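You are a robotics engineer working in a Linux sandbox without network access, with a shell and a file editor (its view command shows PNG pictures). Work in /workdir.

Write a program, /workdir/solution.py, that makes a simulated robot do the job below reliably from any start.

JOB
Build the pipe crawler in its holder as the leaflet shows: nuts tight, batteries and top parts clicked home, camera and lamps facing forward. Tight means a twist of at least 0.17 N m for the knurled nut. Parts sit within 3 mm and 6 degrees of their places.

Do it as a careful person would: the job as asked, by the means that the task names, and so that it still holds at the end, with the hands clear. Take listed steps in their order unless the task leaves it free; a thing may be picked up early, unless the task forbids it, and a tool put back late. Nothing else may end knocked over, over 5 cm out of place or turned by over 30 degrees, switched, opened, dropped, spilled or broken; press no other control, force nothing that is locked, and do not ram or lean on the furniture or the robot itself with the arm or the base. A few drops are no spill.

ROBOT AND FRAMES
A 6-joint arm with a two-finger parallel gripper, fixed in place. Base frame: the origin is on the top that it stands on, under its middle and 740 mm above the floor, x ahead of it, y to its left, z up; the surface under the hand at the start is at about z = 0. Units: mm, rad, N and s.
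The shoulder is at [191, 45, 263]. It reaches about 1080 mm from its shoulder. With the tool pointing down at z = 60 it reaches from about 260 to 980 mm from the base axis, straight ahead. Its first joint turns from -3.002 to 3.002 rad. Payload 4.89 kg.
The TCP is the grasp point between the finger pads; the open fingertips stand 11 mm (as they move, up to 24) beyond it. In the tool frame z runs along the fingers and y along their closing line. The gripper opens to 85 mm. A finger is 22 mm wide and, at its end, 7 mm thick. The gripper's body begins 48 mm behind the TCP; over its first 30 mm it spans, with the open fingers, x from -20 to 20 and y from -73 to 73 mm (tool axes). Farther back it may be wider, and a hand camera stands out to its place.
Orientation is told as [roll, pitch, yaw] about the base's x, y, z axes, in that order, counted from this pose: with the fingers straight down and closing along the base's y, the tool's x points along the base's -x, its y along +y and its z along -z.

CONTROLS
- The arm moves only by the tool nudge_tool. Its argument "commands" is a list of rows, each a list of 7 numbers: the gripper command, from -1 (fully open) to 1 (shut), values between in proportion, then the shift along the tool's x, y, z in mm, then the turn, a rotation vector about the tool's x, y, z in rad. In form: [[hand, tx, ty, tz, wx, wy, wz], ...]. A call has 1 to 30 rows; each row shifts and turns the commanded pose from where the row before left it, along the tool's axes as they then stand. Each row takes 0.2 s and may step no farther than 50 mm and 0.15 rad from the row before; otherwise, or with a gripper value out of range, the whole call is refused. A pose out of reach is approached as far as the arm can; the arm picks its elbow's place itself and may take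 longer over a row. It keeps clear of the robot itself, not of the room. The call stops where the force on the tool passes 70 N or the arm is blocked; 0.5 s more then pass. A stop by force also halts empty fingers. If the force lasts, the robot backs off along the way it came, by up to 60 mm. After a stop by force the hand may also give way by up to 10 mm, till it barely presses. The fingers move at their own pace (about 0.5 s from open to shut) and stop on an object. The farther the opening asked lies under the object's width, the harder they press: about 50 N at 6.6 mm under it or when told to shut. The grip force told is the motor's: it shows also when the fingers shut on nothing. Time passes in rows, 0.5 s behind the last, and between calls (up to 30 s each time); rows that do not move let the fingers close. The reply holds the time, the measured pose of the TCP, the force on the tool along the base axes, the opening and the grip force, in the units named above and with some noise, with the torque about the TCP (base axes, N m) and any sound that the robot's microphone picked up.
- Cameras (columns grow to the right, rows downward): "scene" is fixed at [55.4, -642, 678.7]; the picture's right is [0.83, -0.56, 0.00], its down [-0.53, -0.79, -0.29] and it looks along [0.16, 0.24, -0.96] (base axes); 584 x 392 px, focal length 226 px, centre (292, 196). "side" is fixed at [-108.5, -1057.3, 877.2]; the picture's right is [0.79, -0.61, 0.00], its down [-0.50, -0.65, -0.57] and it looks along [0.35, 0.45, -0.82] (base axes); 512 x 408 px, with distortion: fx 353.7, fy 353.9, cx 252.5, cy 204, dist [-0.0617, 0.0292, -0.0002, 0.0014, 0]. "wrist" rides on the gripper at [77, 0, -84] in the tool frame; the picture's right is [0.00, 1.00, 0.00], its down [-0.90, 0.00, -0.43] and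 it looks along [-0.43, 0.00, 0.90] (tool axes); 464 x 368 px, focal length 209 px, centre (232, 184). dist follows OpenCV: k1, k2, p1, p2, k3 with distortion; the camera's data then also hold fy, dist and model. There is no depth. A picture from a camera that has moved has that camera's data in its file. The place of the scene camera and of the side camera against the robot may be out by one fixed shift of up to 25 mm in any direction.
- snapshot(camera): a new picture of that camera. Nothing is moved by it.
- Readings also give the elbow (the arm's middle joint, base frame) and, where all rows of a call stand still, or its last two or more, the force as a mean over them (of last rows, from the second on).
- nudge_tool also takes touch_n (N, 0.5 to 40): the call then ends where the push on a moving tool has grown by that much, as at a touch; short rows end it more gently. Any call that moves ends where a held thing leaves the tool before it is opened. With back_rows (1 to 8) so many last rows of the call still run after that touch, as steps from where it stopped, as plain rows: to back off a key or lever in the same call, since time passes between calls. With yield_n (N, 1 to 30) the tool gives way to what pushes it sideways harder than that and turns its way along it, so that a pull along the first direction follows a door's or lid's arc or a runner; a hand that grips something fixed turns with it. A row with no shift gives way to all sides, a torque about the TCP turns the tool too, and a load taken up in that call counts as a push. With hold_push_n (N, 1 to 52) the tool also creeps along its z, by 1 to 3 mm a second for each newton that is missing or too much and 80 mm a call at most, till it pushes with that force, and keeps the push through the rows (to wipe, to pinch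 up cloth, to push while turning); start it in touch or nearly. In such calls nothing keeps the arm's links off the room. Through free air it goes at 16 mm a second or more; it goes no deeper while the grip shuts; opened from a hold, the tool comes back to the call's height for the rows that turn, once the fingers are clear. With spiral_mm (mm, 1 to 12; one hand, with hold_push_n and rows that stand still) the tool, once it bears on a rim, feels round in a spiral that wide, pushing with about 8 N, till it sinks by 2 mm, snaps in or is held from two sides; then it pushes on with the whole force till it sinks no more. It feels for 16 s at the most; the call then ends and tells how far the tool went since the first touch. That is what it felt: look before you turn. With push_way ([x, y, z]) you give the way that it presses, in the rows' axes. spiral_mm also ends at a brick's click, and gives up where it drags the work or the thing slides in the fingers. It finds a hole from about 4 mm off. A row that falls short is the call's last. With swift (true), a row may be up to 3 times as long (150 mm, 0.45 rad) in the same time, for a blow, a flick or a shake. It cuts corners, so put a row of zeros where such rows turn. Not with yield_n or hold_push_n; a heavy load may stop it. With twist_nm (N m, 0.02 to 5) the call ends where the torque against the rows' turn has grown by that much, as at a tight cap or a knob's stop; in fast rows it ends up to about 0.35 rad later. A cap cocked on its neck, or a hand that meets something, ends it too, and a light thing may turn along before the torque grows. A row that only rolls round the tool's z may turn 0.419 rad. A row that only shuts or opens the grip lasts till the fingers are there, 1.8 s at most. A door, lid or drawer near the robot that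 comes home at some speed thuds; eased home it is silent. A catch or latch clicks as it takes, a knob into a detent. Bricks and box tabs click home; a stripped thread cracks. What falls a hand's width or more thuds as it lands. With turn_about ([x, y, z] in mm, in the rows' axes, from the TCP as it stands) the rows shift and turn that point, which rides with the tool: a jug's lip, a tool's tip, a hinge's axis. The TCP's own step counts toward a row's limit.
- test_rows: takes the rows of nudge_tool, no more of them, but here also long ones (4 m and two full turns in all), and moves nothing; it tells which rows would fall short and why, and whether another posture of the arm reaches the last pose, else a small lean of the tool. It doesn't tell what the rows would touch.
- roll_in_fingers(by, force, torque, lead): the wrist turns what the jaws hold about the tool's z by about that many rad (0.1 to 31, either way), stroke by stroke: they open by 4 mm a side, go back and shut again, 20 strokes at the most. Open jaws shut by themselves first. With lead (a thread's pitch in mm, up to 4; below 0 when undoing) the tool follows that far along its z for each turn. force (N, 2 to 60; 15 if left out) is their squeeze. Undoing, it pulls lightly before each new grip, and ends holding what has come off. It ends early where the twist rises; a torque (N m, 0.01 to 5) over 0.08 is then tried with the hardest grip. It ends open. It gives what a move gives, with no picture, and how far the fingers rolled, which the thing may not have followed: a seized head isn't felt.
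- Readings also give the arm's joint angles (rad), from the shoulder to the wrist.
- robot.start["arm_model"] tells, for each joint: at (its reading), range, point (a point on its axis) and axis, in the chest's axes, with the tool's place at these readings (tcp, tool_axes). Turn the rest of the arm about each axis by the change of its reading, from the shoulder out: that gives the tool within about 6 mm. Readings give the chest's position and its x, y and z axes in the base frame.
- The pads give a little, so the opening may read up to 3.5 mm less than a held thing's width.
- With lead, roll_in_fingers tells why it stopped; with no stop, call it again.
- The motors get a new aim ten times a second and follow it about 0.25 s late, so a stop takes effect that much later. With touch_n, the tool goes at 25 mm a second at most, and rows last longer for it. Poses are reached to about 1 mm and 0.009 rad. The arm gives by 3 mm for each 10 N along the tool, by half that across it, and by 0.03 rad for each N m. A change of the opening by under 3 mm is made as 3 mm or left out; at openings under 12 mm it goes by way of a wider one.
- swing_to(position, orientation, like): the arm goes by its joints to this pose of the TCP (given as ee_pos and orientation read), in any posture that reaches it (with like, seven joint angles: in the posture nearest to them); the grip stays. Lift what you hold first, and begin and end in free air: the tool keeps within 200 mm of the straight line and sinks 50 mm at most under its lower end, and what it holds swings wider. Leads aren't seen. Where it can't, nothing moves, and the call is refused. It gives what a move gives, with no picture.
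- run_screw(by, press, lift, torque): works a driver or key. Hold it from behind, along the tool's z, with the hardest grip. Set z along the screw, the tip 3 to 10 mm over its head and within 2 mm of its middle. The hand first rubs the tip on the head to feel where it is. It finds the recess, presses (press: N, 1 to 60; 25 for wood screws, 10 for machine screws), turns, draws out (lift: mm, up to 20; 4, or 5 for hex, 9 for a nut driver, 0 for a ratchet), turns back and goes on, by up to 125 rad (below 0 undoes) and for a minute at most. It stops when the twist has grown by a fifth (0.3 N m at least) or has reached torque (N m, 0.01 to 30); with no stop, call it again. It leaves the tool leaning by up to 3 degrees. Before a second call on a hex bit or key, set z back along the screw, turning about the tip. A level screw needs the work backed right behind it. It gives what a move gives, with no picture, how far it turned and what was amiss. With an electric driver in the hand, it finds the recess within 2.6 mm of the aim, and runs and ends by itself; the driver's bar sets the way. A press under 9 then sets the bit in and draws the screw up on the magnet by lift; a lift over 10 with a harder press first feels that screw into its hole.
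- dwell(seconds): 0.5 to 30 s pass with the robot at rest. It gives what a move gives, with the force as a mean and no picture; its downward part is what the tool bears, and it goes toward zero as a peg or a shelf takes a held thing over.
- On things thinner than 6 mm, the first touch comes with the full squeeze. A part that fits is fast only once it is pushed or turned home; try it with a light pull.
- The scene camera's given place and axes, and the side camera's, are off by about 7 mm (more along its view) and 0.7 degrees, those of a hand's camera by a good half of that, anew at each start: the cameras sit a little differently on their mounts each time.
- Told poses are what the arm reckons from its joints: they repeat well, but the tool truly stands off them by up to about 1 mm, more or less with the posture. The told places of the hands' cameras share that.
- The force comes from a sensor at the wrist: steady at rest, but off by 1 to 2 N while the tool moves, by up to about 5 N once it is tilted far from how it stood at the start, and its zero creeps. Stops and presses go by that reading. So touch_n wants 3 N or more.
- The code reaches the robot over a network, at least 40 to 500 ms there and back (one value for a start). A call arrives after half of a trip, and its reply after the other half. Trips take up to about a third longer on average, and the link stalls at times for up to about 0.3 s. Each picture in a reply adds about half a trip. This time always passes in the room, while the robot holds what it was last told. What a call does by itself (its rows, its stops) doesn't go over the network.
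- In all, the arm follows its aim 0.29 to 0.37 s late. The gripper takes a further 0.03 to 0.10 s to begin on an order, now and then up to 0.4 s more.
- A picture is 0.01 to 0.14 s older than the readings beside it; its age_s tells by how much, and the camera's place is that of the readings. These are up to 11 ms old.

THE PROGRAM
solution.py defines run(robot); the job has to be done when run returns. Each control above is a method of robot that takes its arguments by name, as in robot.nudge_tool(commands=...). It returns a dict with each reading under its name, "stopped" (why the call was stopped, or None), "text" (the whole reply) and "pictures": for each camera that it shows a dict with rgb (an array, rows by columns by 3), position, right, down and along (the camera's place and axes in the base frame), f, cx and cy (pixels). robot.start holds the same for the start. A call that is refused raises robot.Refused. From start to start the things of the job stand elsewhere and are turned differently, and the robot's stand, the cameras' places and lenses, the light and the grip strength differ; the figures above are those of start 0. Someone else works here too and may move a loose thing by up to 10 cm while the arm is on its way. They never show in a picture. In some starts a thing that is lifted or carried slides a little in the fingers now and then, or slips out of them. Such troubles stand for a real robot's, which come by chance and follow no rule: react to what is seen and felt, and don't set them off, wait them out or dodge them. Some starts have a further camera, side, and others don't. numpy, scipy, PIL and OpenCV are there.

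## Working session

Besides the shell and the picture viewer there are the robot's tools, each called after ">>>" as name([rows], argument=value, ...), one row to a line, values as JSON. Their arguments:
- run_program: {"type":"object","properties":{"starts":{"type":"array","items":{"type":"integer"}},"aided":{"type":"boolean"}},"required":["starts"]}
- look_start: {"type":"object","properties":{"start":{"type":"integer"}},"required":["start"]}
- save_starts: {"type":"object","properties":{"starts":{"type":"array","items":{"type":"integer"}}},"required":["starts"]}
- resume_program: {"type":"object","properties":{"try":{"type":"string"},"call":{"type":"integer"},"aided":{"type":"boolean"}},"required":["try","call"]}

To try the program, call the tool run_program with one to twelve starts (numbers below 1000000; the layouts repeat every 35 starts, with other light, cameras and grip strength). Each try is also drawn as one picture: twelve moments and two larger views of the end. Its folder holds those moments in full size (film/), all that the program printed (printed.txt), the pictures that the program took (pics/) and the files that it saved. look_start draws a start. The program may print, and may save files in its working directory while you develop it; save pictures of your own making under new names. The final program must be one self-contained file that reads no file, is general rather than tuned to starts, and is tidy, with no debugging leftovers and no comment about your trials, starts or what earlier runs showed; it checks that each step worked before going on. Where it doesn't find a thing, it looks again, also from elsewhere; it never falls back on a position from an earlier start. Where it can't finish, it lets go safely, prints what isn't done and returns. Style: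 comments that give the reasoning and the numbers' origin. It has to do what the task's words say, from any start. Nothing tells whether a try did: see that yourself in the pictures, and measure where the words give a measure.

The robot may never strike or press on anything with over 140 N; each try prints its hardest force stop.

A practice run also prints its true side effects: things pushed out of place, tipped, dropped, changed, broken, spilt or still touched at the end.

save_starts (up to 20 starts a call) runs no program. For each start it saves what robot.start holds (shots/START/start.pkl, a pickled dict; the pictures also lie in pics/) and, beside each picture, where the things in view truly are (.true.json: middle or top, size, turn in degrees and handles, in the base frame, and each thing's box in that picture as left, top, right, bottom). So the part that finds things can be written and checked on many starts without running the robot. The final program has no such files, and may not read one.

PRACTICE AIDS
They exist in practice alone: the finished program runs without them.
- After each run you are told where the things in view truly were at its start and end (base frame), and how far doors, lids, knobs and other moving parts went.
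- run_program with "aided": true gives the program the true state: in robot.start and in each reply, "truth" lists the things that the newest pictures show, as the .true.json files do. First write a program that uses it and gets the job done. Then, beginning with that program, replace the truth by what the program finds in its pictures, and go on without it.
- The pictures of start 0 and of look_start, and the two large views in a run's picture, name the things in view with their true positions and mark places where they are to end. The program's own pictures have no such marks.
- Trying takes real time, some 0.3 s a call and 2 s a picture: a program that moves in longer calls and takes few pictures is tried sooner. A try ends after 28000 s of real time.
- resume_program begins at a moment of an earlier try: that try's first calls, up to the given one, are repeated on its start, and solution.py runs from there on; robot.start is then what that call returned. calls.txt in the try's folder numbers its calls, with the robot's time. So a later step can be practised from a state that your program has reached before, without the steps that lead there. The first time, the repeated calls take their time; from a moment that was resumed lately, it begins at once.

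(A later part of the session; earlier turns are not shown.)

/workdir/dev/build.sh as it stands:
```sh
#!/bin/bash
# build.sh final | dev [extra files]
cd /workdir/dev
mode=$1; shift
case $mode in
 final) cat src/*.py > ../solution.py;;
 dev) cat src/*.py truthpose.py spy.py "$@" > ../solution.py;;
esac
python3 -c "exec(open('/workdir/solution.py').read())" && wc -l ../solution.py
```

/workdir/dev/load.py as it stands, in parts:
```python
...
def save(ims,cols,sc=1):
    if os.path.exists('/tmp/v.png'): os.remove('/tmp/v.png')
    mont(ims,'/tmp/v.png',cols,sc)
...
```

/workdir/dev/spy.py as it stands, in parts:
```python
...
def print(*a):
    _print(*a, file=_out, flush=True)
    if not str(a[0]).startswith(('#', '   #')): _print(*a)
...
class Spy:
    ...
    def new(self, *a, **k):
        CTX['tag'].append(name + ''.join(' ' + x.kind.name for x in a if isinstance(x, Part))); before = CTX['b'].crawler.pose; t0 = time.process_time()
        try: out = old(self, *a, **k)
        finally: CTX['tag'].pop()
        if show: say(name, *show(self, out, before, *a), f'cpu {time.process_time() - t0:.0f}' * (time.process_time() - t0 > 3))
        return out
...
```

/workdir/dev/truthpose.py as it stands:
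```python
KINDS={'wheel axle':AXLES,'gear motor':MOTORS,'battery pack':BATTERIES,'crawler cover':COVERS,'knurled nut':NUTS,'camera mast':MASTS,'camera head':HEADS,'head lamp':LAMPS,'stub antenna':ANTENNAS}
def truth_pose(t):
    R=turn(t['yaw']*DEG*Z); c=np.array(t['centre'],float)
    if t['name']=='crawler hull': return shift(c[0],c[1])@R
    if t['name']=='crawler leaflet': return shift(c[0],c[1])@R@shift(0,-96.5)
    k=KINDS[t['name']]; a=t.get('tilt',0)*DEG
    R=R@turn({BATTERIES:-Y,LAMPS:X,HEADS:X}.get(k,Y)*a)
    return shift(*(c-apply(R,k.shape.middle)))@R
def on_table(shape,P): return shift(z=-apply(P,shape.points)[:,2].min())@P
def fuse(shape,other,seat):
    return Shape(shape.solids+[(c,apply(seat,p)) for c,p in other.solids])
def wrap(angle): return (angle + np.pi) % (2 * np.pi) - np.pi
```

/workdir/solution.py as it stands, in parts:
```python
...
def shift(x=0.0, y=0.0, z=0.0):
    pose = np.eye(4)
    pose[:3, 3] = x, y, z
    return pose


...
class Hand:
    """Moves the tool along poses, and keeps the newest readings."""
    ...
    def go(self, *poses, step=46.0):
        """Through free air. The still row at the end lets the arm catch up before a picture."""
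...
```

```bash
cd /workdir/dev; ./build.sh final; rm -f log.txt ../log.txt; md5sum ../solution.py final_030.py; ls ../runs/031_start420/film; python3 - <<'EOF'
from PIL import Image
import glob,json,numpy as np
# wrist pictures that look at the crawler from close by
fs=[]
for f in sorted(glob.glob('/workdir/runs/031_start420/pics/*_wrist.json')):
    p=json.load(open(f)); e=np.array(p['position']); a=np.array(p['along'])
    d=np.array([270,-520,50])-e
    if np.linalg.norm(d)<330 and d@a/np.linalg.norm(d)>0.8: fs.append(f[:-5]+'.png')
print([f[-13:-10] for f in fs])
sel=[f for f in fs if 90<int(f[-13:-10])<330][:20]
W=Image.new('RGB',(348*5,276*4))
from PIL import ImageDraw
for i,f in enumerate(sel):
    im=Image.open(f).convert('RGB').resize((348,276),Image.LANCZOS); ImageDraw.Draw(im).text((3,3),f[-13:-10],fill=(255,0,255)); W.paste(im,((i%5)*348,(i//5)*276))
W.save('/workdir/dev/view420.png')
EOF
```

```text
1910 ../solution.py
776370380615d72e8eca0fc111074087  ../solution.py
776370380615d72e8eca0fc111074087  final_030.py
00_0s.png
01_42s.png
02_97s.png
03_149s.png
04_226s.png
05_295s.png
06_417s.png
07_537s.png
08_881s.png
09_1228s.png
10_1366s.png
11_1538s.png
['015', '019', '021', '024', '044', '071', '079', '081', '103', '110', '112', '120', '129', '132', '152', '190', '204', '215', '217', '226', '239', '241', '248', '261', '263', '294', '333', '335', '337', '367', '372', '435', '442', '458', '466', '482', '490', '492', '494']
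```

View /workdir/dev/view420.png

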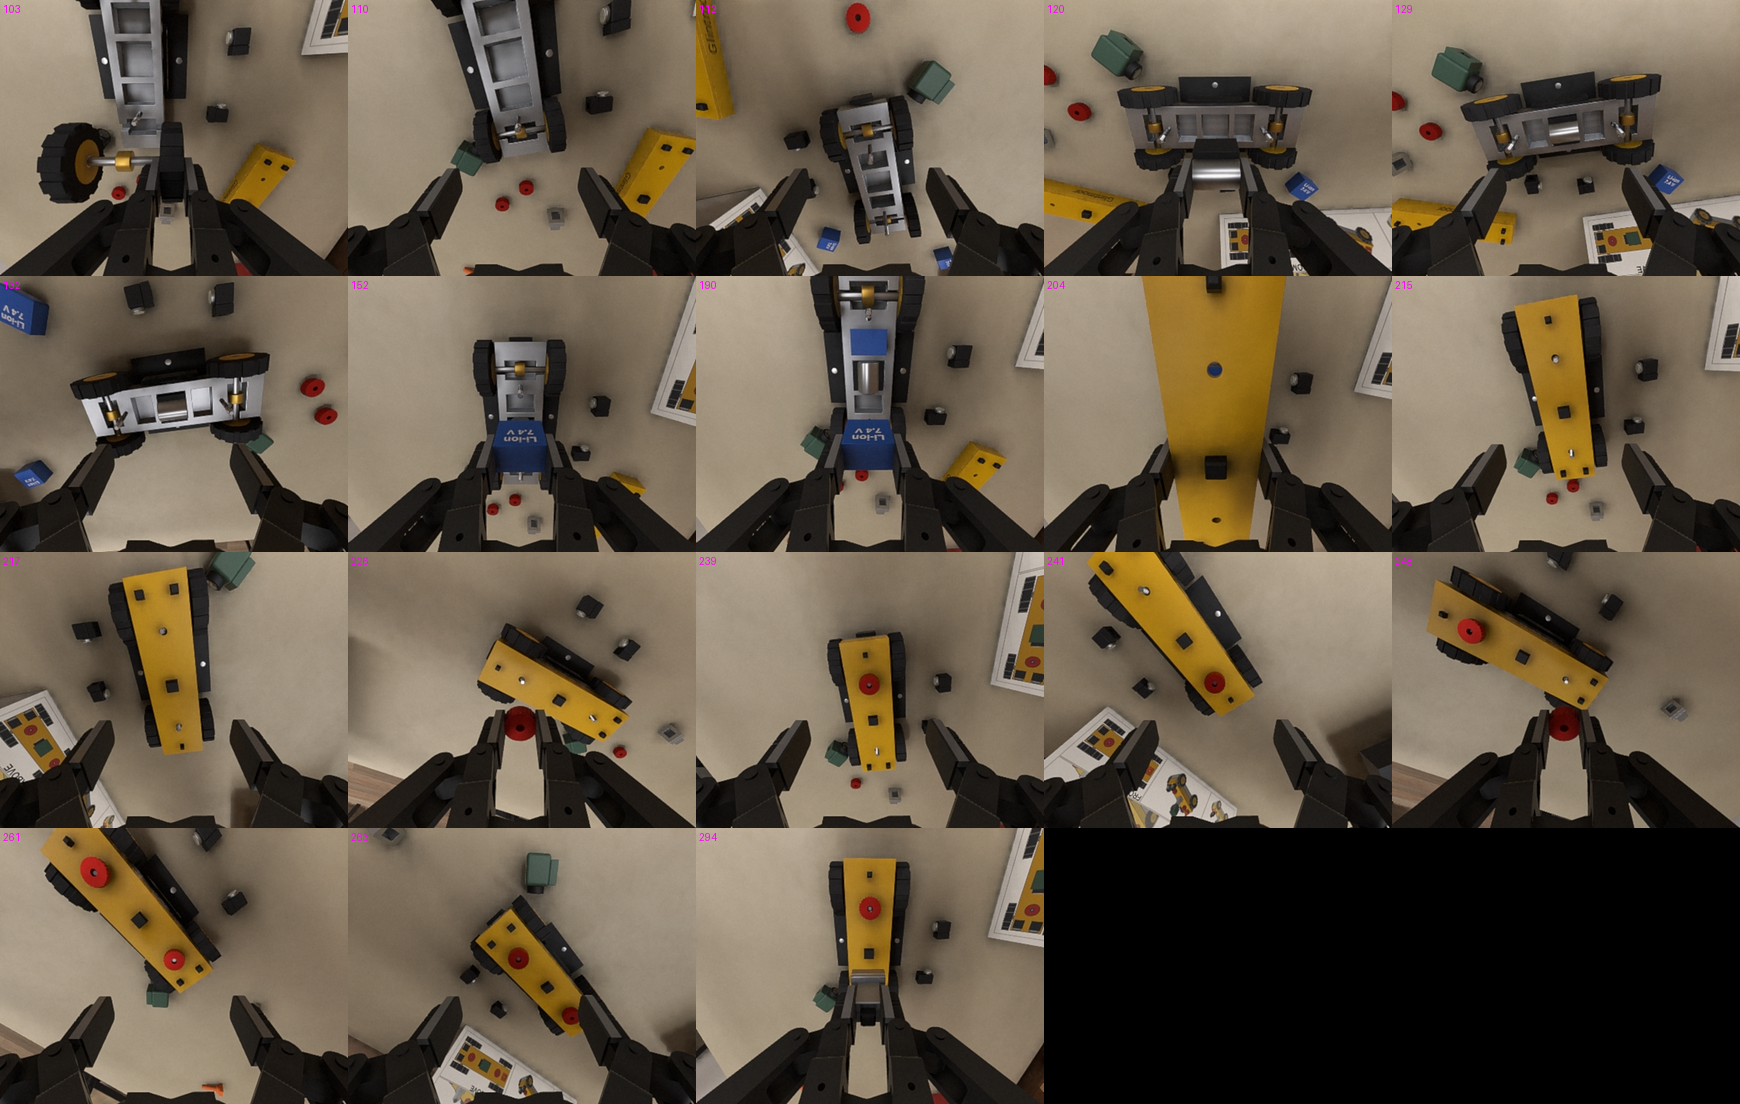

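```bash
cd /workdir/runs/031_start420; grep -n "snapshot" calls.txt | awk '$2>480 && $2<680 {printf "%s@%s ", $1,$2}'; echo; ls pics | grep png | sed -n '/^190/,/^204/p' | tr '\n' ' '; python3 - <<'EOF'
from PIL import Image
import glob
fs=[f for f in sorted(glob.glob('pics/*_wrist.png')) if 190<int(f[5:8])<205]+['film/07_537s.png']
W=Image.new('RGB',(640*3,500*((len(fs)+2)//3)))
for i,f in enumerate(fs):
    im=Image.open(f).convert('RGB'); im.thumbnail((640,500)); W.paste(im,((i%3)*640,(i//3)*500))
W.save('/workdir/dev/view420b.png'); print(fs)
EOF
```

```text
180:180@515.4 182:182@521.9 185:185@531.4 190:190@543.2 
190_wrist.png 198_wrist.png 204_wrist.png ['pics/198_wrist.png', 'pics/204_wrist.png', 'film/07_537s.png']
```

View /workdir/dev/view420b.png

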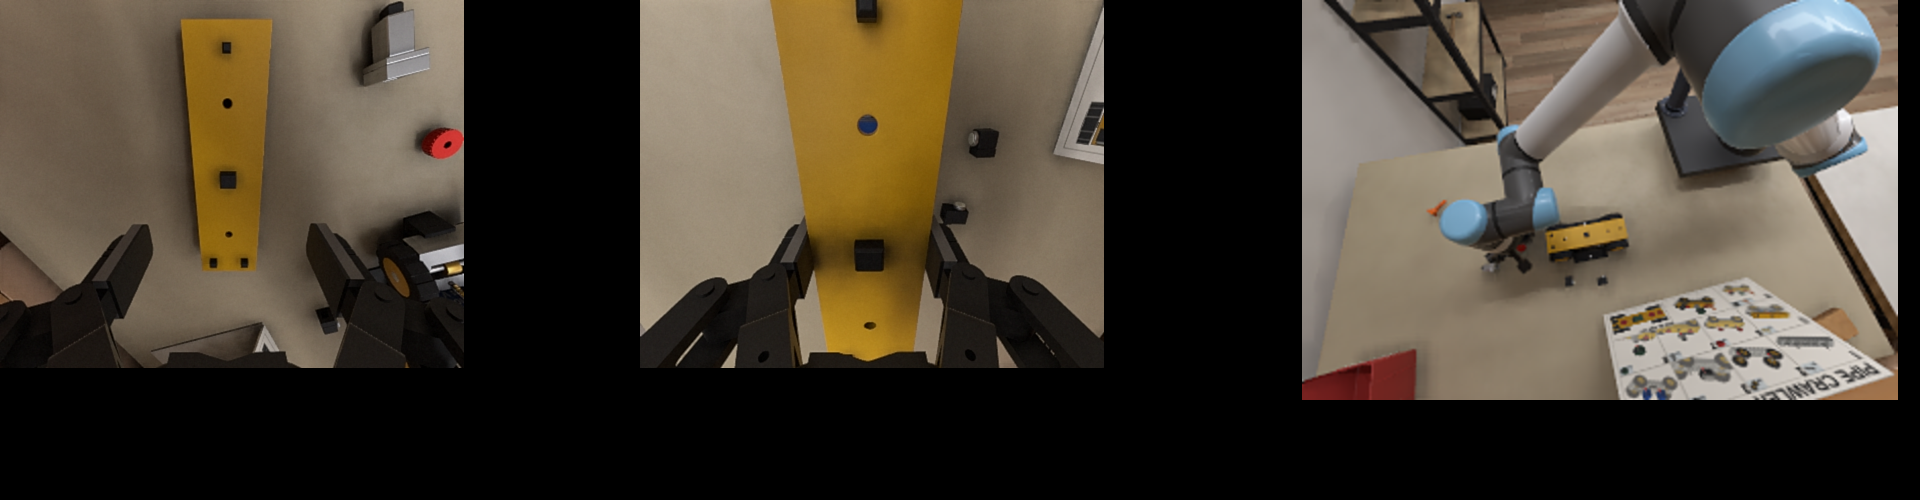

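>>> run_program(starts=[424,425,426,427,428,429,430,431,432,433,434,435])

```text
start 424: the program ran to its end; ended at 1469 s after 413 calls; force stops 0; side effects: none; picture: runs/033_start424/film.png
truly, at the start (base frame, mm): wheel axle middle [314.0, -293.0, 33.0], turned -121.0 degrees; wheel axle middle [322.0, -142.0, 33.0], turned -54.0 degrees; gear motor middle [530.0, -11.0, 19.0], turned -4.0 degrees; crawler cover middle [958.0, -329.0, 18.0], turned -78.0 degrees; battery pack middle [479.0, -129.0, 12.0], turned 149.0 degrees; knurled nut middle [431.0, -240.0, 8.0], turned -43.0 degrees; battery pack middle [464.0, -442.0, 12.0], turned 58.0 degrees; knurled nut middle [495.0, -331.0, 8.0], turned 20.0 degrees; camera mast middle [723.0, -687.0, 12.0], turned -6.0 degrees; camera head middle [690.0, -217.0, 16.0], turned 129.0 degrees; head lamp middle [728.0, -300.0, 10.0], turned 145.0 degrees; head lamp middle [785.0, -409.0, 10.0], turned -171.0 degrees; stub antenna middle [542.0, -522.0, 8.0], turned 134.0 degrees; crawler leaflet middle [716.0, 24.0, 133.0], turned -48.0 degrees; crawler hull middle [594.0, -283.0, 52.0], turned -45.0 degrees
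truly, at the end (base frame, mm): wheel axle middle [649.0, -340.0, 38.0], turned -46.0 degrees; wheel axle middle [539.0, -226.0, 38.0], turned -46.0 degrees; gear motor middle [595.0, -282.0, 46.0], turned 134.0 degrees; crawler cover middle [595.0, -283.0, 61.0], turned -46.0 degrees; battery pack middle [569.0, -256.0, 46.0], turned 134.0 degrees; knurled nut middle [636.0, -326.0, 78.0], turned -114.0 degrees; battery pack middle [620.0, -309.0, 46.0], turned -46.0 degrees; knurled nut middle [553.0, -240.0, 78.0], turned 24.0 degrees; camera mast middle [595.0, -283.0, 95.0], turned -136.0 degrees; camera head middle [597.0, -285.0, 131.0], turned -46.0 degrees; head lamp middle [650.0, -363.0, 85.0], turned -47.0 degrees; head lamp middle [673.0, -341.0, 85.0], turned -45.0 degrees; stub antenna middle [530.0, -215.0, 99.0], turned -46.0 degrees; crawler hull middle [594.0, -283.0, 52.0], turned -46.0 degrees; crawler leaflet middle [716.0, 24.0, 133.0], turned -48.0 degrees
camera mast: it slipped from the grip
the crawler is built

start 425: the program ran to its end; ended at 1324 s after 380 calls; force stops 0; side effects: none; picture: runs/033_start425/film.png
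truly, at the start (base frame, mm): wheel axle middle [465.0, -288.0, 33.0], turned -81.0 degrees; wheel axle middle [418.0, -146.0, 33.0], turned 42.0 degrees; gear motor middle [644.0, -72.0, 19.0], turned 55.0 degrees; crawler cover middle [992.0, -387.0, 18.0], turned 35.0 degrees; battery pack middle [527.0, -52.0, 12.0], turned -3.0 degrees; knurled nut middle [838.0, -223.0, 8.0], turned -8.0 degrees; battery pack middle [383.0, 20.0, 12.0], turned -28.0 degrees; knurled nut middle [732.0, -195.0, 8.0], turned 56.0 degrees; camera mast middle [789.0, -348.0, 12.0], turned 95.0 degrees; camera head middle [698.0, -568.0, 16.0], turned -42.0 degrees; head lamp middle [650.0, -491.0, 10.0], turned 39.0 degrees; head lamp middle [919.0, -545.0, 10.0], turned 36.0 degrees; stub antenna middle [692.0, -422.0, 8.0], turned -158.0 degrees; crawler hull middle [629.0, -247.0, 52.0], turned -45.0 degrees
truly, at the end (base frame, mm): wheel axle middle [574.0, -191.0, 38.0], turned -45.0 degrees; wheel axle middle [686.0, -302.0, 38.0], turned -45.0 degrees; gear motor middle [630.0, -247.0, 46.0], turned 134.0 degrees; crawler cover middle [629.0, -247.0, 61.0], turned -45.0 degrees; battery pack middle [603.0, -221.0, 46.0], turned 135.0 degrees; knurled nut middle [671.0, -290.0, 78.0], turned -7.0 degrees; battery pack middle [655.0, -273.0, 46.0], turned 135.0 degrees; knurled nut middle [587.0, -204.0, 78.0], turned 40.0 degrees; camera mast middle [629.0, -247.0, 95.0], turned -45.0 degrees; camera head middle [631.0, -249.0, 131.0], turned -45.0 degrees; head lamp middle [685.0, -326.0, 85.0], turned -45.0 degrees; head lamp middle [708.0, -304.0, 85.0], turned -46.0 degrees; stub antenna middle [563.0, -180.0, 99.0], turned -45.0 degrees; crawler hull middle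 [629.0, -247.0, 52.0], turned -46.0 degrees; crawler leaflet middle [702.0, 79.0, 133.0], turned -46.0 degrees
the crawler is built

start 426: the program ran to its end; ended at 1636 s after 443 calls; force stops 0; side effects: none; picture: runs/033_start426/film.png
truly, at the start (base frame, mm): wheel axle middle [298.0, -480.0, 33.0], turned -69.0 degrees; wheel axle middle [74.0, -272.0, 33.0], turned -58.0 degrees; gear motor middle [498.0, -301.0, 19.0], turned 21.0 degrees; crawler cover middle [620.0, -577.0, 18.0], turned 143.0 degrees; battery pack middle [240.0, -330.0, 12.0], turned 140.0 degrees; knurled nut middle [520.0, -361.0, 8.0], turned 136.0 degrees; battery pack middle [320.0, -124.0, 12.0], turned -88.0 degrees; knurled nut middle [552.0, -424.0, 8.0], turned -80.0 degrees; camera mast middle [542.0, -660.0, 12.0], turned -104.0 degrees; camera head middle [609.0, -827.0, 16.0], turned -97.0 degrees; head lamp middle [437.0, -584.0, 10.0], turned -49.0 degrees; head lamp middle [620.0, -373.0, 10.0], turned 128.0 degrees; stub antenna middle [760.0, -385.0, 8.0], turned 17.0 degrees; crawler leaflet middle [576.0, -125.0, 133.0], turned -43.0 degrees
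truly, at the end (base frame, mm): wheel axle middle [363.0, -332.0, 38.0], turned 135.0 degrees; wheel axle middle [474.0, -444.0, 38.0], turned -45.0 degrees; gear motor middle [418.0, -388.0, 46.0], turned -45.0 degrees; crawler cover middle [418.0, -388.0, 61.0], turned -45.0 degrees; battery pack middle [392.0, -363.0, 46.0], turned -45.0 degrees; knurled nut middle [376.0, -346.0, 78.0], turned 118.0 degrees; battery pack middle [444.0, -415.0, 46.0], turned -45.0 degrees; knurled nut middle [460.0, -431.0, 78.0], turned 145.0 degrees; camera mast middle [418.0, -388.0, 95.0], turned -135.0 degrees; camera head middle [420.0, -389.0, 131.0], turned -45.0 degrees; head lamp middle [475.0, -467.0, 85.0], turned -45.0 degrees; head lamp middle [497.0, -444.0, 85.0], turned -45.0 degrees; stub antenna middle [352.0, -321.0, 99.0], turned -46.0 degrees; crawler hull middle [418.0, -389.0, 52.0], turned -45.0 degrees; crawler leaflet middle [576.0, -125.0, 133.0], turned -43.0 degrees
wheel axle: the fingers missed it
battery pack: it slipped from the grip
battery pack: it slipped from the grip
battery pack: it slipped from the grip
the crawler is built

start 427: the program ran to its end; ended at 1319 s after 388 calls; force stops 0; side effects: none; picture: runs/033_start427/film.png
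truly, at the start (base frame, mm): wheel axle middle [614.0, -383.0, 33.0], turned 173.0 degrees; wheel axle middle [458.0, -331.0, 33.0], turned 25.0 degrees; gear motor middle [413.0, -47.0, 19.0], turned 118.0 degrees; crawler cover middle [853.0, -351.0, 18.0], turned -46.0 degrees; battery pack middle [471.0, 8.0, 12.0], turned -142.0 degrees; knurled nut middle [931.0, -189.0, 8.0], turned 90.0 degrees; battery pack middle [411.0, 72.0, 12.0], turned 34.0 degrees; knurled nut middle [724.0, -145.0, 8.0], turned 69.0 degrees; camera mast middle [922.0, -543.0, 12.0], turned -2.0 degrees; camera head middle [760.0, -424.0, 16.0], turned 130.0 degrees; head lamp middle [805.0, -98.0, 10.0], turned 44.0 degrees; head lamp middle [752.0, -210.0, 10.0], turned -140.0 degrees; stub antenna middle [834.0, -671.0, 8.0], turned 41.0 degrees
truly, at the end (base frame, mm): wheel axle middle [648.0, -268.0, 38.0], turned 134.0 degrees; wheel axle middle [538.0, -156.0, 38.0], turned -46.0 degrees; gear motor middle [594.0, -212.0, 46.0], turned 135.0 degrees; crawler cover middle [594.0, -213.0, 61.0], turned -46.0 degrees; battery pack middle [568.0, -186.0, 46.0], turned -45.0 degrees; knurled nut middle [636.0, -255.0, 78.0], turned 66.0 degrees; battery pack middle [620.0, -238.0, 46.0], turned -45.0 degrees; knurled nut middle [552.0, -169.0, 78.0], turned 55.0 degrees; camera mast middle [594.0, -213.0, 95.0], turned -136.0 degrees; camera head middle [596.0, -215.0, 131.0], turned -46.0 degrees; head lamp middle [672.0, -270.0, 85.0], turned -45.0 degrees; head lamp middle [650.0, -293.0, 85.0], turned -46.0 degrees; stub antenna middle [528.0, -146.0, 99.0], turned -135.0 degrees; crawler hull middle [594.0, -212.0, 52.0], turned -45.0 degrees; crawler leaflet middle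 [613.0, 175.0, 133.0], turned -48.0 degrees
the crawler is built

start 428: the program ran to its end; ended at 1597 s after 430 calls; force stops 0; side effects: none; picture: runs/033_start428/film.png
truly, at the start (base frame, mm): wheel axle middle [479.0, -145.0, 33.0], turned 91.0 degrees; wheel axle middle [278.0, -31.0, 33.0], turned -162.0 degrees; gear motor middle [450.0, -30.0, 19.0], turned 159.0 degrees; crawler cover middle [1003.0, 36.0, 18.0], turned -155.0 degrees; battery pack middle [728.0, 67.0, 12.0], turned -131.0 degrees; knurled nut middle [830.0, 162.0, 8.0], turned 34.0 degrees; battery pack middle [563.0, -273.0, 12.0], turned -133.0 degrees; knurled nut middle [952.0, -227.0, 8.0], turned -5.0 degrees; camera mast middle [682.0, -124.0, 12.0], turned 5.0 degrees; camera head middle [529.0, 60.0, 16.0], turned 100.0 degrees; head lamp middle [757.0, -118.0, 10.0], turned -149.0 degrees; head lamp middle [718.0, -243.0, 10.0], turned 52.0 degrees; stub antenna middle [662.0, -186.0, 8.0], turned -4.0 degrees; crawler hull middle [620.0, -30.0, 52.0], turned 0.0 degrees
truly, at the end (base frame, mm): wheel axle middle [541.0, -31.0, 38.0], turned -180.0 degrees; wheel axle middle [699.0, -29.0, 38.0], turned -179.0 degrees; gear motor middle [620.0, -30.0, 46.0], turned -179.0 degrees; crawler cover middle [620.0, -30.0, 61.0], turned 1.0 degrees; battery pack middle [583.0, -31.0, 46.0], turned 1.0 degrees; knurled nut middle [560.0, -31.0, 78.0], turned 8.0 degrees; battery pack middle [657.0, -30.0, 46.0], turned 0.0 degrees; knurled nut middle [680.0, -29.0, 78.0], turned -51.0 degrees; camera mast middle [620.0, -30.0, 95.0], turned -90.0 degrees; camera head middle [623.0, -30.0, 131.0], turned 1.0 degrees; head lamp middle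 [716.0, -44.0, 85.0], turned 1.0 degrees; head lamp middle [716.0, -12.0, 85.0], turned 1.0 degrees; stub antenna middle [526.0, -31.0, 99.0], turned 1.0 degrees; crawler hull middle [620.0, -30.0, 52.0], turned 1.0 degrees; crawler leaflet middle [502.0, 223.0, 133.0], turned -2.0 degrees
wheel axle: it slipped from the grip
knurled nut: it slipped from the grip
the crawler is built

start 429: the program ran to its end; ended at 1459 s after 409 calls; force stops 0; side effects: none; picture: runs/033_start429/film.png
truly, at the start (base frame, mm): wheel axle middle [460.0, -414.0, 33.0], turned -88.0 degrees; wheel axle middle [341.0, -2.0, 33.0], turned 172.0 degrees; gear motor middle [423.0, -154.0, 19.0], turned -118.0 degrees; crawler cover middle [850.0, -405.0, 18.0], turned 34.0 degrees; battery pack middle [550.0, -140.0, 12.0], turned -146.0 degrees; knurled nut middle [812.0, -174.0, 8.0], turned 117.0 degrees; battery pack middle [284.0, -284.0, 12.0], turned -156.0 degrees; knurled nut middle [691.0, -610.0, 8.0], turned 25.0 degrees; camera mast middle [926.0, -538.0, 12.0], turned 24.0 degrees; camera head middle [718.0, -246.0, 16.0], turned -25.0 degrees; head lamp middle [699.0, -670.0, 10.0], turned -43.0 degrees; head lamp middle [769.0, -665.0, 10.0], turned -3.0 degrees; stub antenna middle [613.0, -502.0, 8.0], turned -130.0 degrees; crawler hull middle [594.0, -283.0, 52.0], turned -45.0 degrees
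truly, at the end (base frame, mm): wheel axle middle [537.0, -228.0, 38.0], turned -45.0 degrees; wheel axle middle [650.0, -339.0, 38.0], turned 136.0 degrees; gear motor middle [594.0, -283.0, 46.0], turned -45.0 degrees; crawler cover middle [595.0, -283.0, 61.0], turned -45.0 degrees; battery pack middle [568.0, -257.0, 46.0], turned -44.0 degrees; knurled nut middle [551.0, -241.0, 78.0], turned 21.0 degrees; battery pack middle [621.0, -309.0, 46.0], turned -44.0 degrees; knurled nut middle [637.0, -325.0, 78.0], turned 15.0 degrees; camera mast middle [595.0, -283.0, 95.0], turned 45.0 degrees; camera head middle [596.0, -285.0, 131.0], turned -45.0 degrees; head lamp middle [651.0, -363.0, 85.0], turned -45.0 degrees; head lamp middle [674.0, -340.0, 85.0], turned -45.0 degrees; stub antenna middle [528.0, -217.0, 99.0], turned -45.0 degrees; crawler hull middle [594.0, -283.0, 52.0], turned -44.0 degrees; crawler leaflet middle [629.0, 80.0, 133.0], turned -46.0 degrees
camera mast: it slipped from the grip
the crawler is built

start 430: the program ran to its end; ended at 1283 s after 345 calls; force stops 0; side effects: none; picture: runs/033_start430/film.png
truly, at the start (base frame, mm): wheel axle middle [790.0, -218.0, 33.0], turned -18.0 degrees; wheel axle middle [499.0, -90.0, 33.0], turned -40.0 degrees; gear motor middle [401.0, -253.0, 19.0], turned 111.0 degrees; crawler cover middle [560.0, -493.0, 18.0], turned 136.0 degrees; battery pack middle [527.0, -319.0, 12.0], turned -114.0 degrees; knurled nut middle [865.0, -401.0, 8.0], turned 119.0 degrees; battery pack middle [420.0, 80.0, 12.0], turned 63.0 degrees; knurled nut middle [980.0, -226.0, 8.0], turned 68.0 degrees; camera mast middle [803.0, -368.0, 12.0], turned 82.0 degrees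; camera head middle [627.0, -65.0, 16.0], turned 15.0 degrees; head lamp middle [837.0, -709.0, 10.0], turned -158.0 degrees; head lamp middle [848.0, -508.0, 10.0], turned -80.0 degrees; stub antenna middle [749.0, -496.0, 8.0], turned -11.0 degrees; crawler hull middle [629.0, -247.0, 52.0], turned -45.0 degrees; crawler leaflet middle [673.0, 101.0, 133.0], turned -43.0 degrees
truly, at the end (base frame, mm): wheel axle middle [685.0, -302.0, 38.0], turned -45.0 degrees; wheel axle middle [574.0, -191.0, 38.0], turned -45.0 degrees; gear motor middle [629.0, -248.0, 46.0], turned 135.0 degrees; crawler cover middle [628.0, -246.0, 61.0], turned -45.0 degrees; battery pack middle [603.0, -221.0, 46.0], turned -45.0 degrees; knurled nut middle [586.0, -205.0, 78.0], turned 128.0 degrees; battery pack middle [655.0, -273.0, 46.0], turned -45.0 degrees; knurled nut middle [671.0, -290.0, 78.0], turned 42.0 degrees; camera mast middle [628.0, -246.0, 95.0], turned -45.0 degrees; camera head middle [630.0, -248.0, 131.0], turned -45.0 degrees; head lamp middle [708.0, -303.0, 85.0], turned -45.0 degrees; head lamp middle [685.0, -325.0, 85.0], turned -45.0 degrees; stub antenna middle [562.0, -180.0, 99.0], turned -45.0 degrees; crawler hull middle [629.0, -247.0, 52.0], turned -45.0 degrees; crawler leaflet middle [673.0, 101.0, 133.0], turned -43.0 degrees
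the crawler is built

start 431: the program ran to its end; ended at 1239 s after 359 calls; force stops 0; side effects: none; picture: runs/033_start431/film.png
truly, at the start (base frame, mm): wheel axle middle [282.0, -311.0, 33.0], turned -47.0 degrees; wheel axle middle [377.0, -140.0, 33.0], turned -41.0 degrees; gear motor middle [378.0, -278.0, 19.0], turned 164.0 degrees; crawler cover middle [897.0, -337.0, 18.0], turned -18.0 degrees; battery pack middle [415.0, -413.0, 12.0], turned 81.0 degrees; knurled nut middle [539.0, -542.0, 8.0], turned 45.0 degrees; battery pack middle [501.0, -75.0, 12.0], turned -111.0 degrees; knurled nut middle [763.0, -463.0, 8.0], turned 19.0 degrees; camera mast middle [629.0, -209.0, 12.0], turned -61.0 degrees; camera head middle [511.0, -452.0, 16.0], turned 179.0 degrees; head lamp middle [682.0, -552.0, 10.0], turned -18.0 degrees; head lamp middle [672.0, -446.0, 10.0], turned 106.0 degrees; stub antenna middle [643.0, -655.0, 8.0], turned -68.0 degrees; crawler hull middle [559.0, -318.0, 52.0], turned -45.0 degrees
truly, at the end (base frame, mm): wheel axle middle [615.0, -374.0, 38.0], turned -44.0 degrees; wheel axle middle [501.0, -263.0, 38.0], turned -45.0 degrees; gear motor middle [558.0, -317.0, 46.0], turned 135.0 degrees; crawler cover middle [558.0, -318.0, 61.0], turned -45.0 degrees; battery pack middle [532.0, -292.0, 46.0], turned -45.0 degrees; knurled nut middle [516.0, -276.0, 78.0], turned 70.0 degrees; battery pack middle [585.0, -344.0, 46.0], turned -45.0 degrees; knurled nut middle [601.0, -360.0, 78.0], turned 6.0 degrees; camera mast middle [558.0, -318.0, 95.0], turned -45.0 degrees; camera head middle [560.0, -320.0, 131.0], turned -45.0 degrees; head lamp middle [637.0, -375.0, 85.0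], turned -45.0 degrees; head lamp middle [615.0, -397.0, 85.0], turned -45.0 degrees; stub antenna middle [491.0, -252.0, 99.0], turned -45.0 degrees; crawler hull middle [558.0, -318.0, 52.0], turned -45.0 degrees; crawler leaflet middle [621.0, 29.0, 133.0], turned -43.0 degrees
wheel axle: the fingers missed it
the crawler is built

start 432: the program ran to its end; ended at 1628 s after 504 calls; force stops 0; side effects: none; picture: runs/033_start432/film.png
truly, at the start (base frame, mm): wheel axle middle [498.0, -308.0, 33.0], turned 42.0 degrees; wheel axle middle [312.0, -1.0, 33.0], turned -70.0 degrees; gear motor middle [644.0, -112.0, 19.0], turned 159.0 degrees; crawler cover middle [848.0, -204.0, 18.0], turned 116.0 degrees; battery pack middle [612.0, -381.0, 12.0], turned -32.0 degrees; knurled nut middle [756.0, -679.0, 8.0], turned 31.0 degrees; battery pack middle [459.0, -146.0, 12.0], turned 69.0 degrees; knurled nut middle [830.0, -407.0, 8.0], turned -65.0 degrees; camera mast middle [905.0, -531.0, 12.0], turned -26.0 degrees; camera head middle [598.0, -599.0, 16.0], turned -30.0 degrees; head lamp middle [710.0, -444.0, 10.0], turned 146.0 degrees; head lamp middle [996.0, -483.0, 10.0], turned -62.0 degrees; stub antenna middle [748.0, -387.0, 8.0], turned 94.0 degrees; crawler hull middle [629.0, -247.0, 52.0], turned -45.0 degrees
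truly, at the end (base frame, mm): wheel axle middle [573.0, -192.0, 38.0], turned 136.0 degrees; wheel axle middle [686.0, -304.0, 38.0], turned -44.0 degrees; gear motor middle [629.0, -248.0, 46.0], turned -44.0 degrees; crawler cover middle [629.0, -248.0, 61.0], turned -44.0 degrees; battery pack middle [656.0, -274.0, 46.0], turned 135.0 degrees; knurled nut middle [673.0, -290.0, 78.0], turned 40.0 degrees; battery pack middle [603.0, -222.0, 46.0], turned 135.0 degrees; knurled nut middle [587.0, -206.0, 78.0], turned -94.0 degrees; camera mast middle [629.0, -248.0, 95.0], turned 46.0 degrees; camera head middle [631.0, -250.0, 131.0], turned -45.0 degrees; head lamp middle [687.0, -327.0, 85.0], turned -45.0 degrees; head lamp middle [709.0, -304.0, 85.0], turned -45.0 degrees; stub antenna middle [562.0, -182.0, 99.0], turned -45.0 degrees; crawler hull middle [630.0, -248.0, 52.0], turned -45.0 degrees; crawler leaflet middle [687.0, 134.0, 133.0], turned -46.0 degrees
battery pack: it slipped from the grip
battery pack: it slipped from the grip
camera mast: something is in the way over its seat
the crawler is built

start 433: the program ran to its end; ended at 1522 s after 412 calls; force stops 0; side effects: none; picture: runs/033_start433/film.png
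truly, at the start (base frame, mm): wheel axle middle [614.0, -384.0, 33.0], turned -47.0 degrees; wheel axle middle [547.0, -242.0, 33.0], turned 76.0 degrees; gear motor middle [381.0, -58.0, 19.0], turned -36.0 degrees; crawler cover middle [936.0, -130.0, 18.0], turned 17.0 degrees; battery pack middle [399.0, -341.0, 12.0], turned 52.0 degrees; knurled nut middle [927.0, -229.0, 8.0], turned -120.0 degrees; battery pack middle [326.0, -350.0, 12.0], turned -165.0 degrees; knurled nut middle [912.0, -350.0, 8.0], turned -52.0 degrees; camera mast middle [840.0, 61.0, 12.0], turned -125.0 degrees; camera head middle [611.0, 17.0, 16.0], turned 53.0 degrees; head lamp middle [659.0, -274.0, 10.0], turned 55.0 degrees; head lamp middle [756.0, -273.0, 10.0], turned -20.0 degrees; stub antenna middle [774.0, -158.0, 8.0], turned -50.0 degrees; crawler leaflet middle [517.0, 184.0, 133.0], turned 3.0 degrees
truly, at the end (base frame, mm): wheel axle middle [699.0, -131.0, 38.0], turned -1.0 degrees; wheel axle middle [541.0, -130.0, 38.0], turned 179.0 degrees; gear motor middle [620.0, -130.0, 46.0], turned 179.0 degrees; crawler cover middle [620.0, -130.0, 61.0], turned 0.0 degrees; battery pack middle [583.0, -130.0, 46.0], turned 0.0 degrees; knurled nut middle [560.0, -129.0, 78.0], turned -124.0 degrees; battery pack middle [657.0, -131.0, 46.0], turned -1.0 degrees; knurled nut middle [680.0, -131.0, 78.0], turned -35.0 degrees; camera mast middle [620.0, -130.0, 95.0], turned -90.0 degrees; camera head middle [623.0, -130.0, 131.0], turned 0.0 degrees; head lamp middle [716.0, -114.0, 85.0], turned 0.0 degrees; head lamp middle [716.0, -146.0, 85.0], turned 0.0 degrees; stub antenna middle [526.0, -130.0, 99.0], turned 0.0 degrees; crawler hull middle [620.0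, -130.0, 52.0], turned -1.0 degrees; crawler leaflet middle [517.0, 184.0, 133.0], turned 3.0 degrees
knurled nut: the spot is not free
knurled nut: something is in the way
the crawler is built

start 434: the program ran to its end; ended at 1306 s after 364 calls; force stops 0; side effects: none; picture: runs/033_start434/film.png
truly, at the start (base frame, mm): wheel axle middle [611.0, -109.0, 33.0], turned 51.0 degrees; wheel axle middle [324.0, 30.0, 33.0], turned -15.0 degrees; gear motor middle [272.0, -104.0, 19.0], turned -161.0 degrees; crawler cover middle [784.0, -373.0, 18.0], turned 122.0 degrees; battery pack middle [437.0, -228.0, 12.0], turned 60.0 degrees; knurled nut middle [636.0, -397.0, 8.0], turned -45.0 degrees; battery pack middle [397.0, -155.0, 12.0], turned 172.0 degrees; knurled nut middle [704.0, -451.0, 8.0], turned -17.0 degrees; camera mast middle [490.0, -597.0, 12.0], turned 125.0 degrees; camera head middle [439.0, -354.0, 16.0], turned -138.0 degrees; head lamp middle [743.0, -186.0, 10.0], turned -62.0 degrees; head lamp middle [611.0, -562.0, 10.0], turned -156.0 degrees; stub antenna middle [481.0, -447.0, 8.0], turned 130.0 degrees; crawler hull middle [559.0, -247.0, 52.0], turned -45.0 degrees; crawler leaflet middle [690.0, 62.0, 133.0], turned -47.0 degrees
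truly, at the end (base frame, mm): wheel axle middle [503.0, -192.0, 38.0], turned -44.0 degrees; wheel axle middle [616.0, -302.0, 38.0], turned -45.0 degrees; gear motor middle [559.0, -248.0, 46.0], turned -45.0 degrees; crawler cover middle [560.0, -248.0, 61.0], turned -45.0 degrees; battery pack middle [533.0, -221.0, 46.0], turned -45.0 degrees; knurled nut middle [517.0, -205.0, 78.0], turned -60.0 degrees; battery pack middle [586.0, -273.0, 46.0], turned -44.0 degrees; knurled nut middle [602.0, -290.0, 78.0], turned -20.0 degrees; camera mast middle [560.0, -248.0, 95.0], turned -45.0 degrees; camera head middle [562.0, -249.0, 131.0], turned -45.0 degrees; head lamp middle [617.0, -327.0, 85.0], turned -45.0 degrees; head lamp middle [640.0, -304.0, 85.0], turned -45.0 degrees; stub antenna middle [494.0, -181.0, 99.0], turned -45.0 degrees; crawler hull middle [559.0, -247.0, 52.0], turned -45.0 degrees; crawler leaflet middle [690.0, 62.0, 133.0], turned -47.0 degrees
the crawler is built

start 435: the program ran to its end; ended at 1415 s after 383 calls; force stops 0; side effects: none; picture: runs/033_start435/film.png
truly, at the start (base frame, mm): wheel axle middle [319.0, -260.0, 33.0], turned -110.0 degrees; wheel axle middle [308.0, -6.0, 33.0], turned 110.0 degrees; gear motor middle [407.0, -66.0, 19.0], turned 88.0 degrees; crawler cover middle [785.0, -328.0, 18.0], turned 136.0 degrees; battery pack middle [449.0, -281.0, 12.0], turned 146.0 degrees; knurled nut middle [597.0, -514.0, 8.0], turned -56.0 degrees; battery pack middle [541.0, -106.0, 12.0], turned 86.0 degrees; knurled nut middle [590.0, -144.0, 8.0], turned -30.0 degrees; camera mast middle [720.0, -558.0, 12.0], turned 108.0 degrees; camera head middle [512.0, -462.0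, 16.0], turned -81.0 degrees; head lamp middle [685.0, -510.0, 10.0], turned -164.0 degrees; head lamp middle [814.0, -562.0, 10.0], turned 115.0 degrees; stub antenna middle [693.0, -431.0, 8.0], turned 112.0 degrees; crawler leaflet middle [634.0, 91.0, 133.0], turned -39.0 degrees; crawler hull middle [559.0, -247.0, 52.0], turned -45.0 degrees; sanding block middle [396.0, 410.0, 15.0], turned -33.0 degrees
truly, at the end (base frame, mm): wheel axle middle [503.0, -191.0, 38.0], turned -45.0 degrees; wheel axle middle [614.0, -302.0, 38.0], turned 135.0 degrees; gear motor middle [559.0, -246.0, 46.0], turned 134.0 degrees; crawler cover middle [560.0, -246.0, 61.0], turned -45.0 degrees; battery pack middle [533.0, -220.0, 46.0], turned -45.0 degrees; knurled nut middle [601.0, -289.0, 78.0], turned -73.0 degrees; battery pack middle [585.0, -273.0, 46.0], turned -45.0 degrees; knurled nut middle [516.0, -204.0, 78.0], turned -39.0 degrees; camera mast middle [560.0, -246.0, 95.0], turned -135.0 degrees; camera head middle [562.0, -248.0, 131.0], turned -46.0 degrees; head lamp middle [616.0, -326.0, 85.0], turned -45.0 degrees; head lamp middle [639.0, -303.0, 85.0], turned -45.0 degrees; stub antenna middle [493.0, -180.0, 99.0], turned -134.0 degrees; crawler hull middle [559.0, -246.0, 52.0], turned -45.0 degrees; crawler leaflet middle [634.0, 91.0, 133.0], turned -39.0 degrees
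the crawler is built
```

```bash
cd /workdir/dev; cat > peek.py <<'EOF'


# ======================= probe: look at the hull from above
def run(robot):
    class R:
        start = robot.dwell(seconds=0.5); Refused = robot.Refused; nudge_tool = robot.nudge_tool
    hand = Hand(R)
    hand.go(shift(z=60) @ hand.pose, step=25)
    o = robot.snapshot(camera='wrist')
    print([(t['name'], t['centre'], t.get('tilt'), t['yaw']) for t in o['truth'] if t['name'] in ('battery pack', 'gear motor', 'crawler hull')])
EOF
cat src/*.py peek.py > ../solution.py; sed -n 188,200p ../runs/031_start420/calls.txt; awk '$2>380 && $2<480' ../runs/031_start420/calls.txt | awk '{printf "%s:%s:%s ", $1,$2,substr($4,1,2)} END{print ""}'; cat ../runs/031_start420/pics/190_wrist.json; echo; cat ../runs/031_start420/pics/198_wrist.json; echo; ls ../runs/031_start420/pics | grep png | awk '{printf "%d:%s ", NR, substr($1,1,3)}'; echo;  grep snapshot ../runs/031_start420/calls.txt | awk '{printf "%d:%s ", NR, $1}'
```

```text
188 540.4 s nudge_tool
189 543.1 s nudge_tool
190 543.2 s snapshot
191 547.5 s nudge_tool
192 550.5 s nudge_tool
193 554.6 s nudge_tool
194 617.5 s roll_in_fingers
195 678.2 s roll_in_fingers
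196 713.0 s roll_in_fingers
197 713.9 s nudge_tool
198 716.1 s nudge_tool
199 717.8 s nudge_tool
200 718.0 s snapshot
137:380.7:nu 138:383.5:nu 139:384.7:nu 140:386.9:nu 141:393.9:nu 142:394.0:sn 143:399.4:nu 144:400.8:nu 145:403.0:nu 146:409.2:nu 147:409.4:sn 148:414.2:nu 149:417.0:nu 150:418.2:nu 151:420.4:nu 152:424.0:nu 153:424.1:sn 154:429.6:nu 155:431.4:nu 156:433.6:nu 157:436.1:nu 158:436.2:sn 159:440.2:nu 160:443.5:nu 161:452.6:nu 162:453.8:nu 163:455.8:nu 164:461.4:nu 165:461.6:sn 166:468.9:nu 167:470.9:nu 168:472.9:nu 169:478.4:nu 170:478.5:sn 
{"position": [269.4, -476.3, 239.9], "right": [1.0, 0.0081, -0.0005], "down": [0.0075, -0.9013, 0.4331], "along": [0.003, -0.4331, -0.9013], "f": 209.4, "cx": 232.0, "cy": 184.0, "age_s": 0.037}
{"position": [415.9, -826.3, 195.5], "right": [-0.9401, 0.341, 0.0024], "down": [0.3078, 0.8453, 0.4366], "along": [0.1468, 0.4113, -0.8996], "f": 209.4, "cx": 232.0, "cy": 184.0, "age_s": 0.024}
1:000 2:000 3:000 4:004 5:006 6:009 7:012 8:015 9:019 10:021 11:024 12:026 13:029 14:031 15:034 16:036 17:039 18:041 19:044 20:052 21:055 22:058 23:060 24:063 25:065 26:071 27:079 28:081 29:084 30:090 31:097 32:103 33:110 34:112 35:115 36:120 37:129 38:132 39:134 40:140 41:147 42:152 43:160 44:166 45:173 46:178 47:185 48:190 49:198 50:204 51:215 52:217 53:220 54:226 55:239 56:241 57:243 58:248 59:261 60:263 61:266 62:271 63:277 64:282 65:289 66:294 67:301 68:307 69:313 70:318 71:324 72:333 73:335 74:337 75:340 76:342 77:344 78:349 79:356 80:361 81:367 82:372 83:388 84:396 85:398 86:400 87:402 88:404 89:407 90:412 91:418 92:423 93:429 94:435 95:442 96:447 97:453 98:458 99:466 100:471 101:477 102:482 103:490 104:492 105:494 
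1:3 2:5 3:7 4:9 5:11 6:14 7:16 8:18 9:20 10:22 11:24 12:26 13:28 14:30 15:32 16:34 17:40 18:42 19:44 20:46 21:48 22:50 23:55 24:61 25:63 26:65 27:70 28:76 29:81 30:87 31:89 32:91 33:96 34:104 35:106 36:108 37:113 38:119 39:124 40:131 41:136 42:142 43:147 44:153 45:158 46:165 47:170 48:180 49:182 50:185 51:190 52:200 53:202 54:204 55:209 56:219 57:221 58:223 59:228 60:234 61:239 62:245 63:250 64:257 65:262 66:268 67:273 68:279 69:287 70:289 71:291 72:294 73:296 74:298 75:303 76:309 77:314 78:320 79:325 80:340 81:348 82:350 83:352 84:354 85:356 86:358 87:363 88:369 89:374 90:380 91:385 92:392 93:397 94:403 95:408 96:415 97:420 98:426 99:431 100:438 101:440 102:442 
```

>>> resume_program(try="031_start420", call=163, aided=true)

```text
start 420: the program ran to its end; ended at 459 s after 3 calls; force stops 0; side effects: none; picture: runs/034_start420/film.png
truly, at the start (base frame, mm): wheel axle middle [282.0, -315.0, 33.0], turned -26.0 degrees; wheel axle middle [280.0, -129.0, 33.0], turned -43.0 degrees; gear motor middle [404.0, -204.0, 19.0], turned -112.0 degrees; crawler cover middle [442.0, -757.0, 18.0], turned 70.0 degrees; battery pack middle [162.0, -249.0, 12.0], turned 12.0 degrees; knurled nut middle [256.0, -716.0, 8.0], turned -70.0 degrees; battery pack middle [398.0, -365.0, 12.0], turned -35.0 degrees; knurled nut middle [206.0, -747.0, 8.0], turned 58.0 degrees; camera mast middle [296.0, -809.0, 12.0], turned -97.0 degrees; camera head middle [186.0, -633.0, 16.0], turned 47.0 degrees; head lamp middle [391.0, -500.0, 10.0], turned -178.0 degrees; head lamp middle [376.0, -590.0, 10.0], turned 89.0 degrees; stub antenna middle [80.0, -965.0, 8.0], turned 138.0 degrees; crawler hull middle [270.0, -520.0, 52.0], turned -90.0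 degrees
truly, at the end (base frame, mm): wheel axle middle [269.0, -440.0, 38.0], turned -90.0 degrees; wheel axle middle [269.0, -599.0, 38.0], turned -90.0 degrees; gear motor middle [269.0, -519.0, 46.0], turned -90.0 degrees; crawler cover middle [442.0, -757.0, 18.0], turned 70.0 degrees; battery pack middle [270.0, -556.0, 46.0], turned -89.0 degrees; knurled nut middle [256.0, -716.0, 8.0], turned -70.0 degrees; battery pack middle [270.0, -482.0, 46.0], turned -90.0 degrees; knurled nut middle [206.0, -747.0, 8.0], turned 58.0 degrees; camera mast middle [296.0, -809.0, 12.0], turned -97.0 degrees; camera head middle [186.0, -633.0, 16.0], turned 47.0 degrees; head lamp middle [391.0, -500.0, 10.0], turned -178.0 degrees; head lamp middle [376.0, -590.0, 10.0], turned 89.0 degrees; stub antenna middle [80.0, -965.0, 8.0], turned 138.0 degrees; crawler hull middle [270.0, -519.0, 52.0], turned -90.0 degrees; crawler leaflet middle [565.0, -300.0, 133.0], turned -88.0 degrees
[('gear motor', [269.0, -519.0, 46.0], 0, -90.0), ('battery pack', [270.0, -556.0, 46.0], 0, -89.0), ('battery pack', [270.0, -482.0, 46.0], 0, -90.0), ('crawler hull', [270.0, -519.0, 52.0], 0, -90.0)]
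```

```bash
cd /workdir/dev; ./build.sh final; rm -f log.txt ../log.txt; md5sum ../solution.py final_030.py ../runs/033_start435/solution.py; cd ../runs; for r in 030 031 033; do echo "== $r"; cat ${r}_start*/printed.txt | sed 's/^[a-z ]*: //' | sort | uniq -c; done; echo == all; cat 03[013]_start*/printed.txt | sed 's/^[a-z ]*: //' | sort | uniq -c; cd ../dev; OMP_NUM_THREADS=1 python3 ttilt.py 033; python3 - <<'EOF'
from PIL import Image, ImageDraw
import glob,json,numpy as np
def sheet(run,lo,hi,out):
    fs=sorted(glob.glob(f'/workdir/runs/{run}/pics/*_wrist.png'))
    calls=[l.split() for l in open(f'/workdir/runs/{run}/calls.txt') if 'snapshot' in l]
    fs=fs[1:]; sel=[(f,c) for f,c in zip(fs,calls) if lo<float(c[1])<hi]
    print(run,len(fs),len(calls),len(sel))
    W=Image.new('RGB',(290*6,230*((len(sel)+5)//6)))
    for i,(f,c) in enumerate(sel):
        im=Image.open(f).convert('RGB').resize((290,230),Image.LANCZOS); ImageDraw.Draw(im).text((3,3),f'{f[-13:-10]} call {c[0]} {c[1]}s',fill=(255,0,255)); W.paste(im,((i%6)*290,(i//6)*230))
    W.save(out)
sheet('033_start433',480,1080,'/workdir/dev/view433.png')
sheet('033_start432',1020,1330,'/workdir/dev/view432.png')
EOF
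```

```text
1910 ../solution.py
776370380615d72e8eca0fc111074087  ../solution.py
776370380615d72e8eca0fc111074087  final_030.py
776370380615d72e8eca0fc111074087  ../runs/033_start435/solution.py
== 030
      1 it is not in its seat
     14 it slipped from the grip
      3 something is in the way
     12 the crawler is built
      2 the fingers missed it
== 031
      2 it does not go in
     12 it slipped from the grip
     12 the crawler is built
      4 the fingers missed it
== 033
      9 it slipped from the grip
      1 something is in the way
      1 something is in the way over its seat
     12 the crawler is built
      2 the fingers missed it
      1 the spot is not free
== all
      2 it does not go in
      1 it is not in its seat
     35 it slipped from the grip
      4 something is in the way
      1 something is in the way over its seat
     36 the crawler is built
      8 the fingers missed it
      1 the spot is not free
424 0.75 0.75 [-0.06  0.1  -0.35] [-0.    0.29 -0.69] total 0.7
425 no hull truth
426 0.61 0.65 [-0.08 -0.67 -0.04] [-1.34  0.91 -0.89] total 1.8
427 no hull truth
428 no hull truth
429 no hull truth
430 0.72 0.79 [ 0.03 -0.19 -0.74] [-0.5  -0.33  0.36] total 0.7
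431 0.78 0.78 [-0.13  0.04 -0.19] [0.69 0.37 0.35] total 0.9
432 0.76 0.76 [-0.22 -0.32 -0.39] [-0.11  0.69  0.12] total 0.7
433 0.81 0.80 [0.47 0.02 0.12] [ 0.1  -0.46  0.33] total 0.6
434 0.71 0.73 [-0.04 -0.17 -0.43] [-0.38  0.55  0.1 ] total 0.7
435 0.77 0.83 [ 0.08  0.08 -0.53] [-0.19  1.68 -0.44] total 1.7
033_start433 103 103 30
033_start432 116 116 21
```

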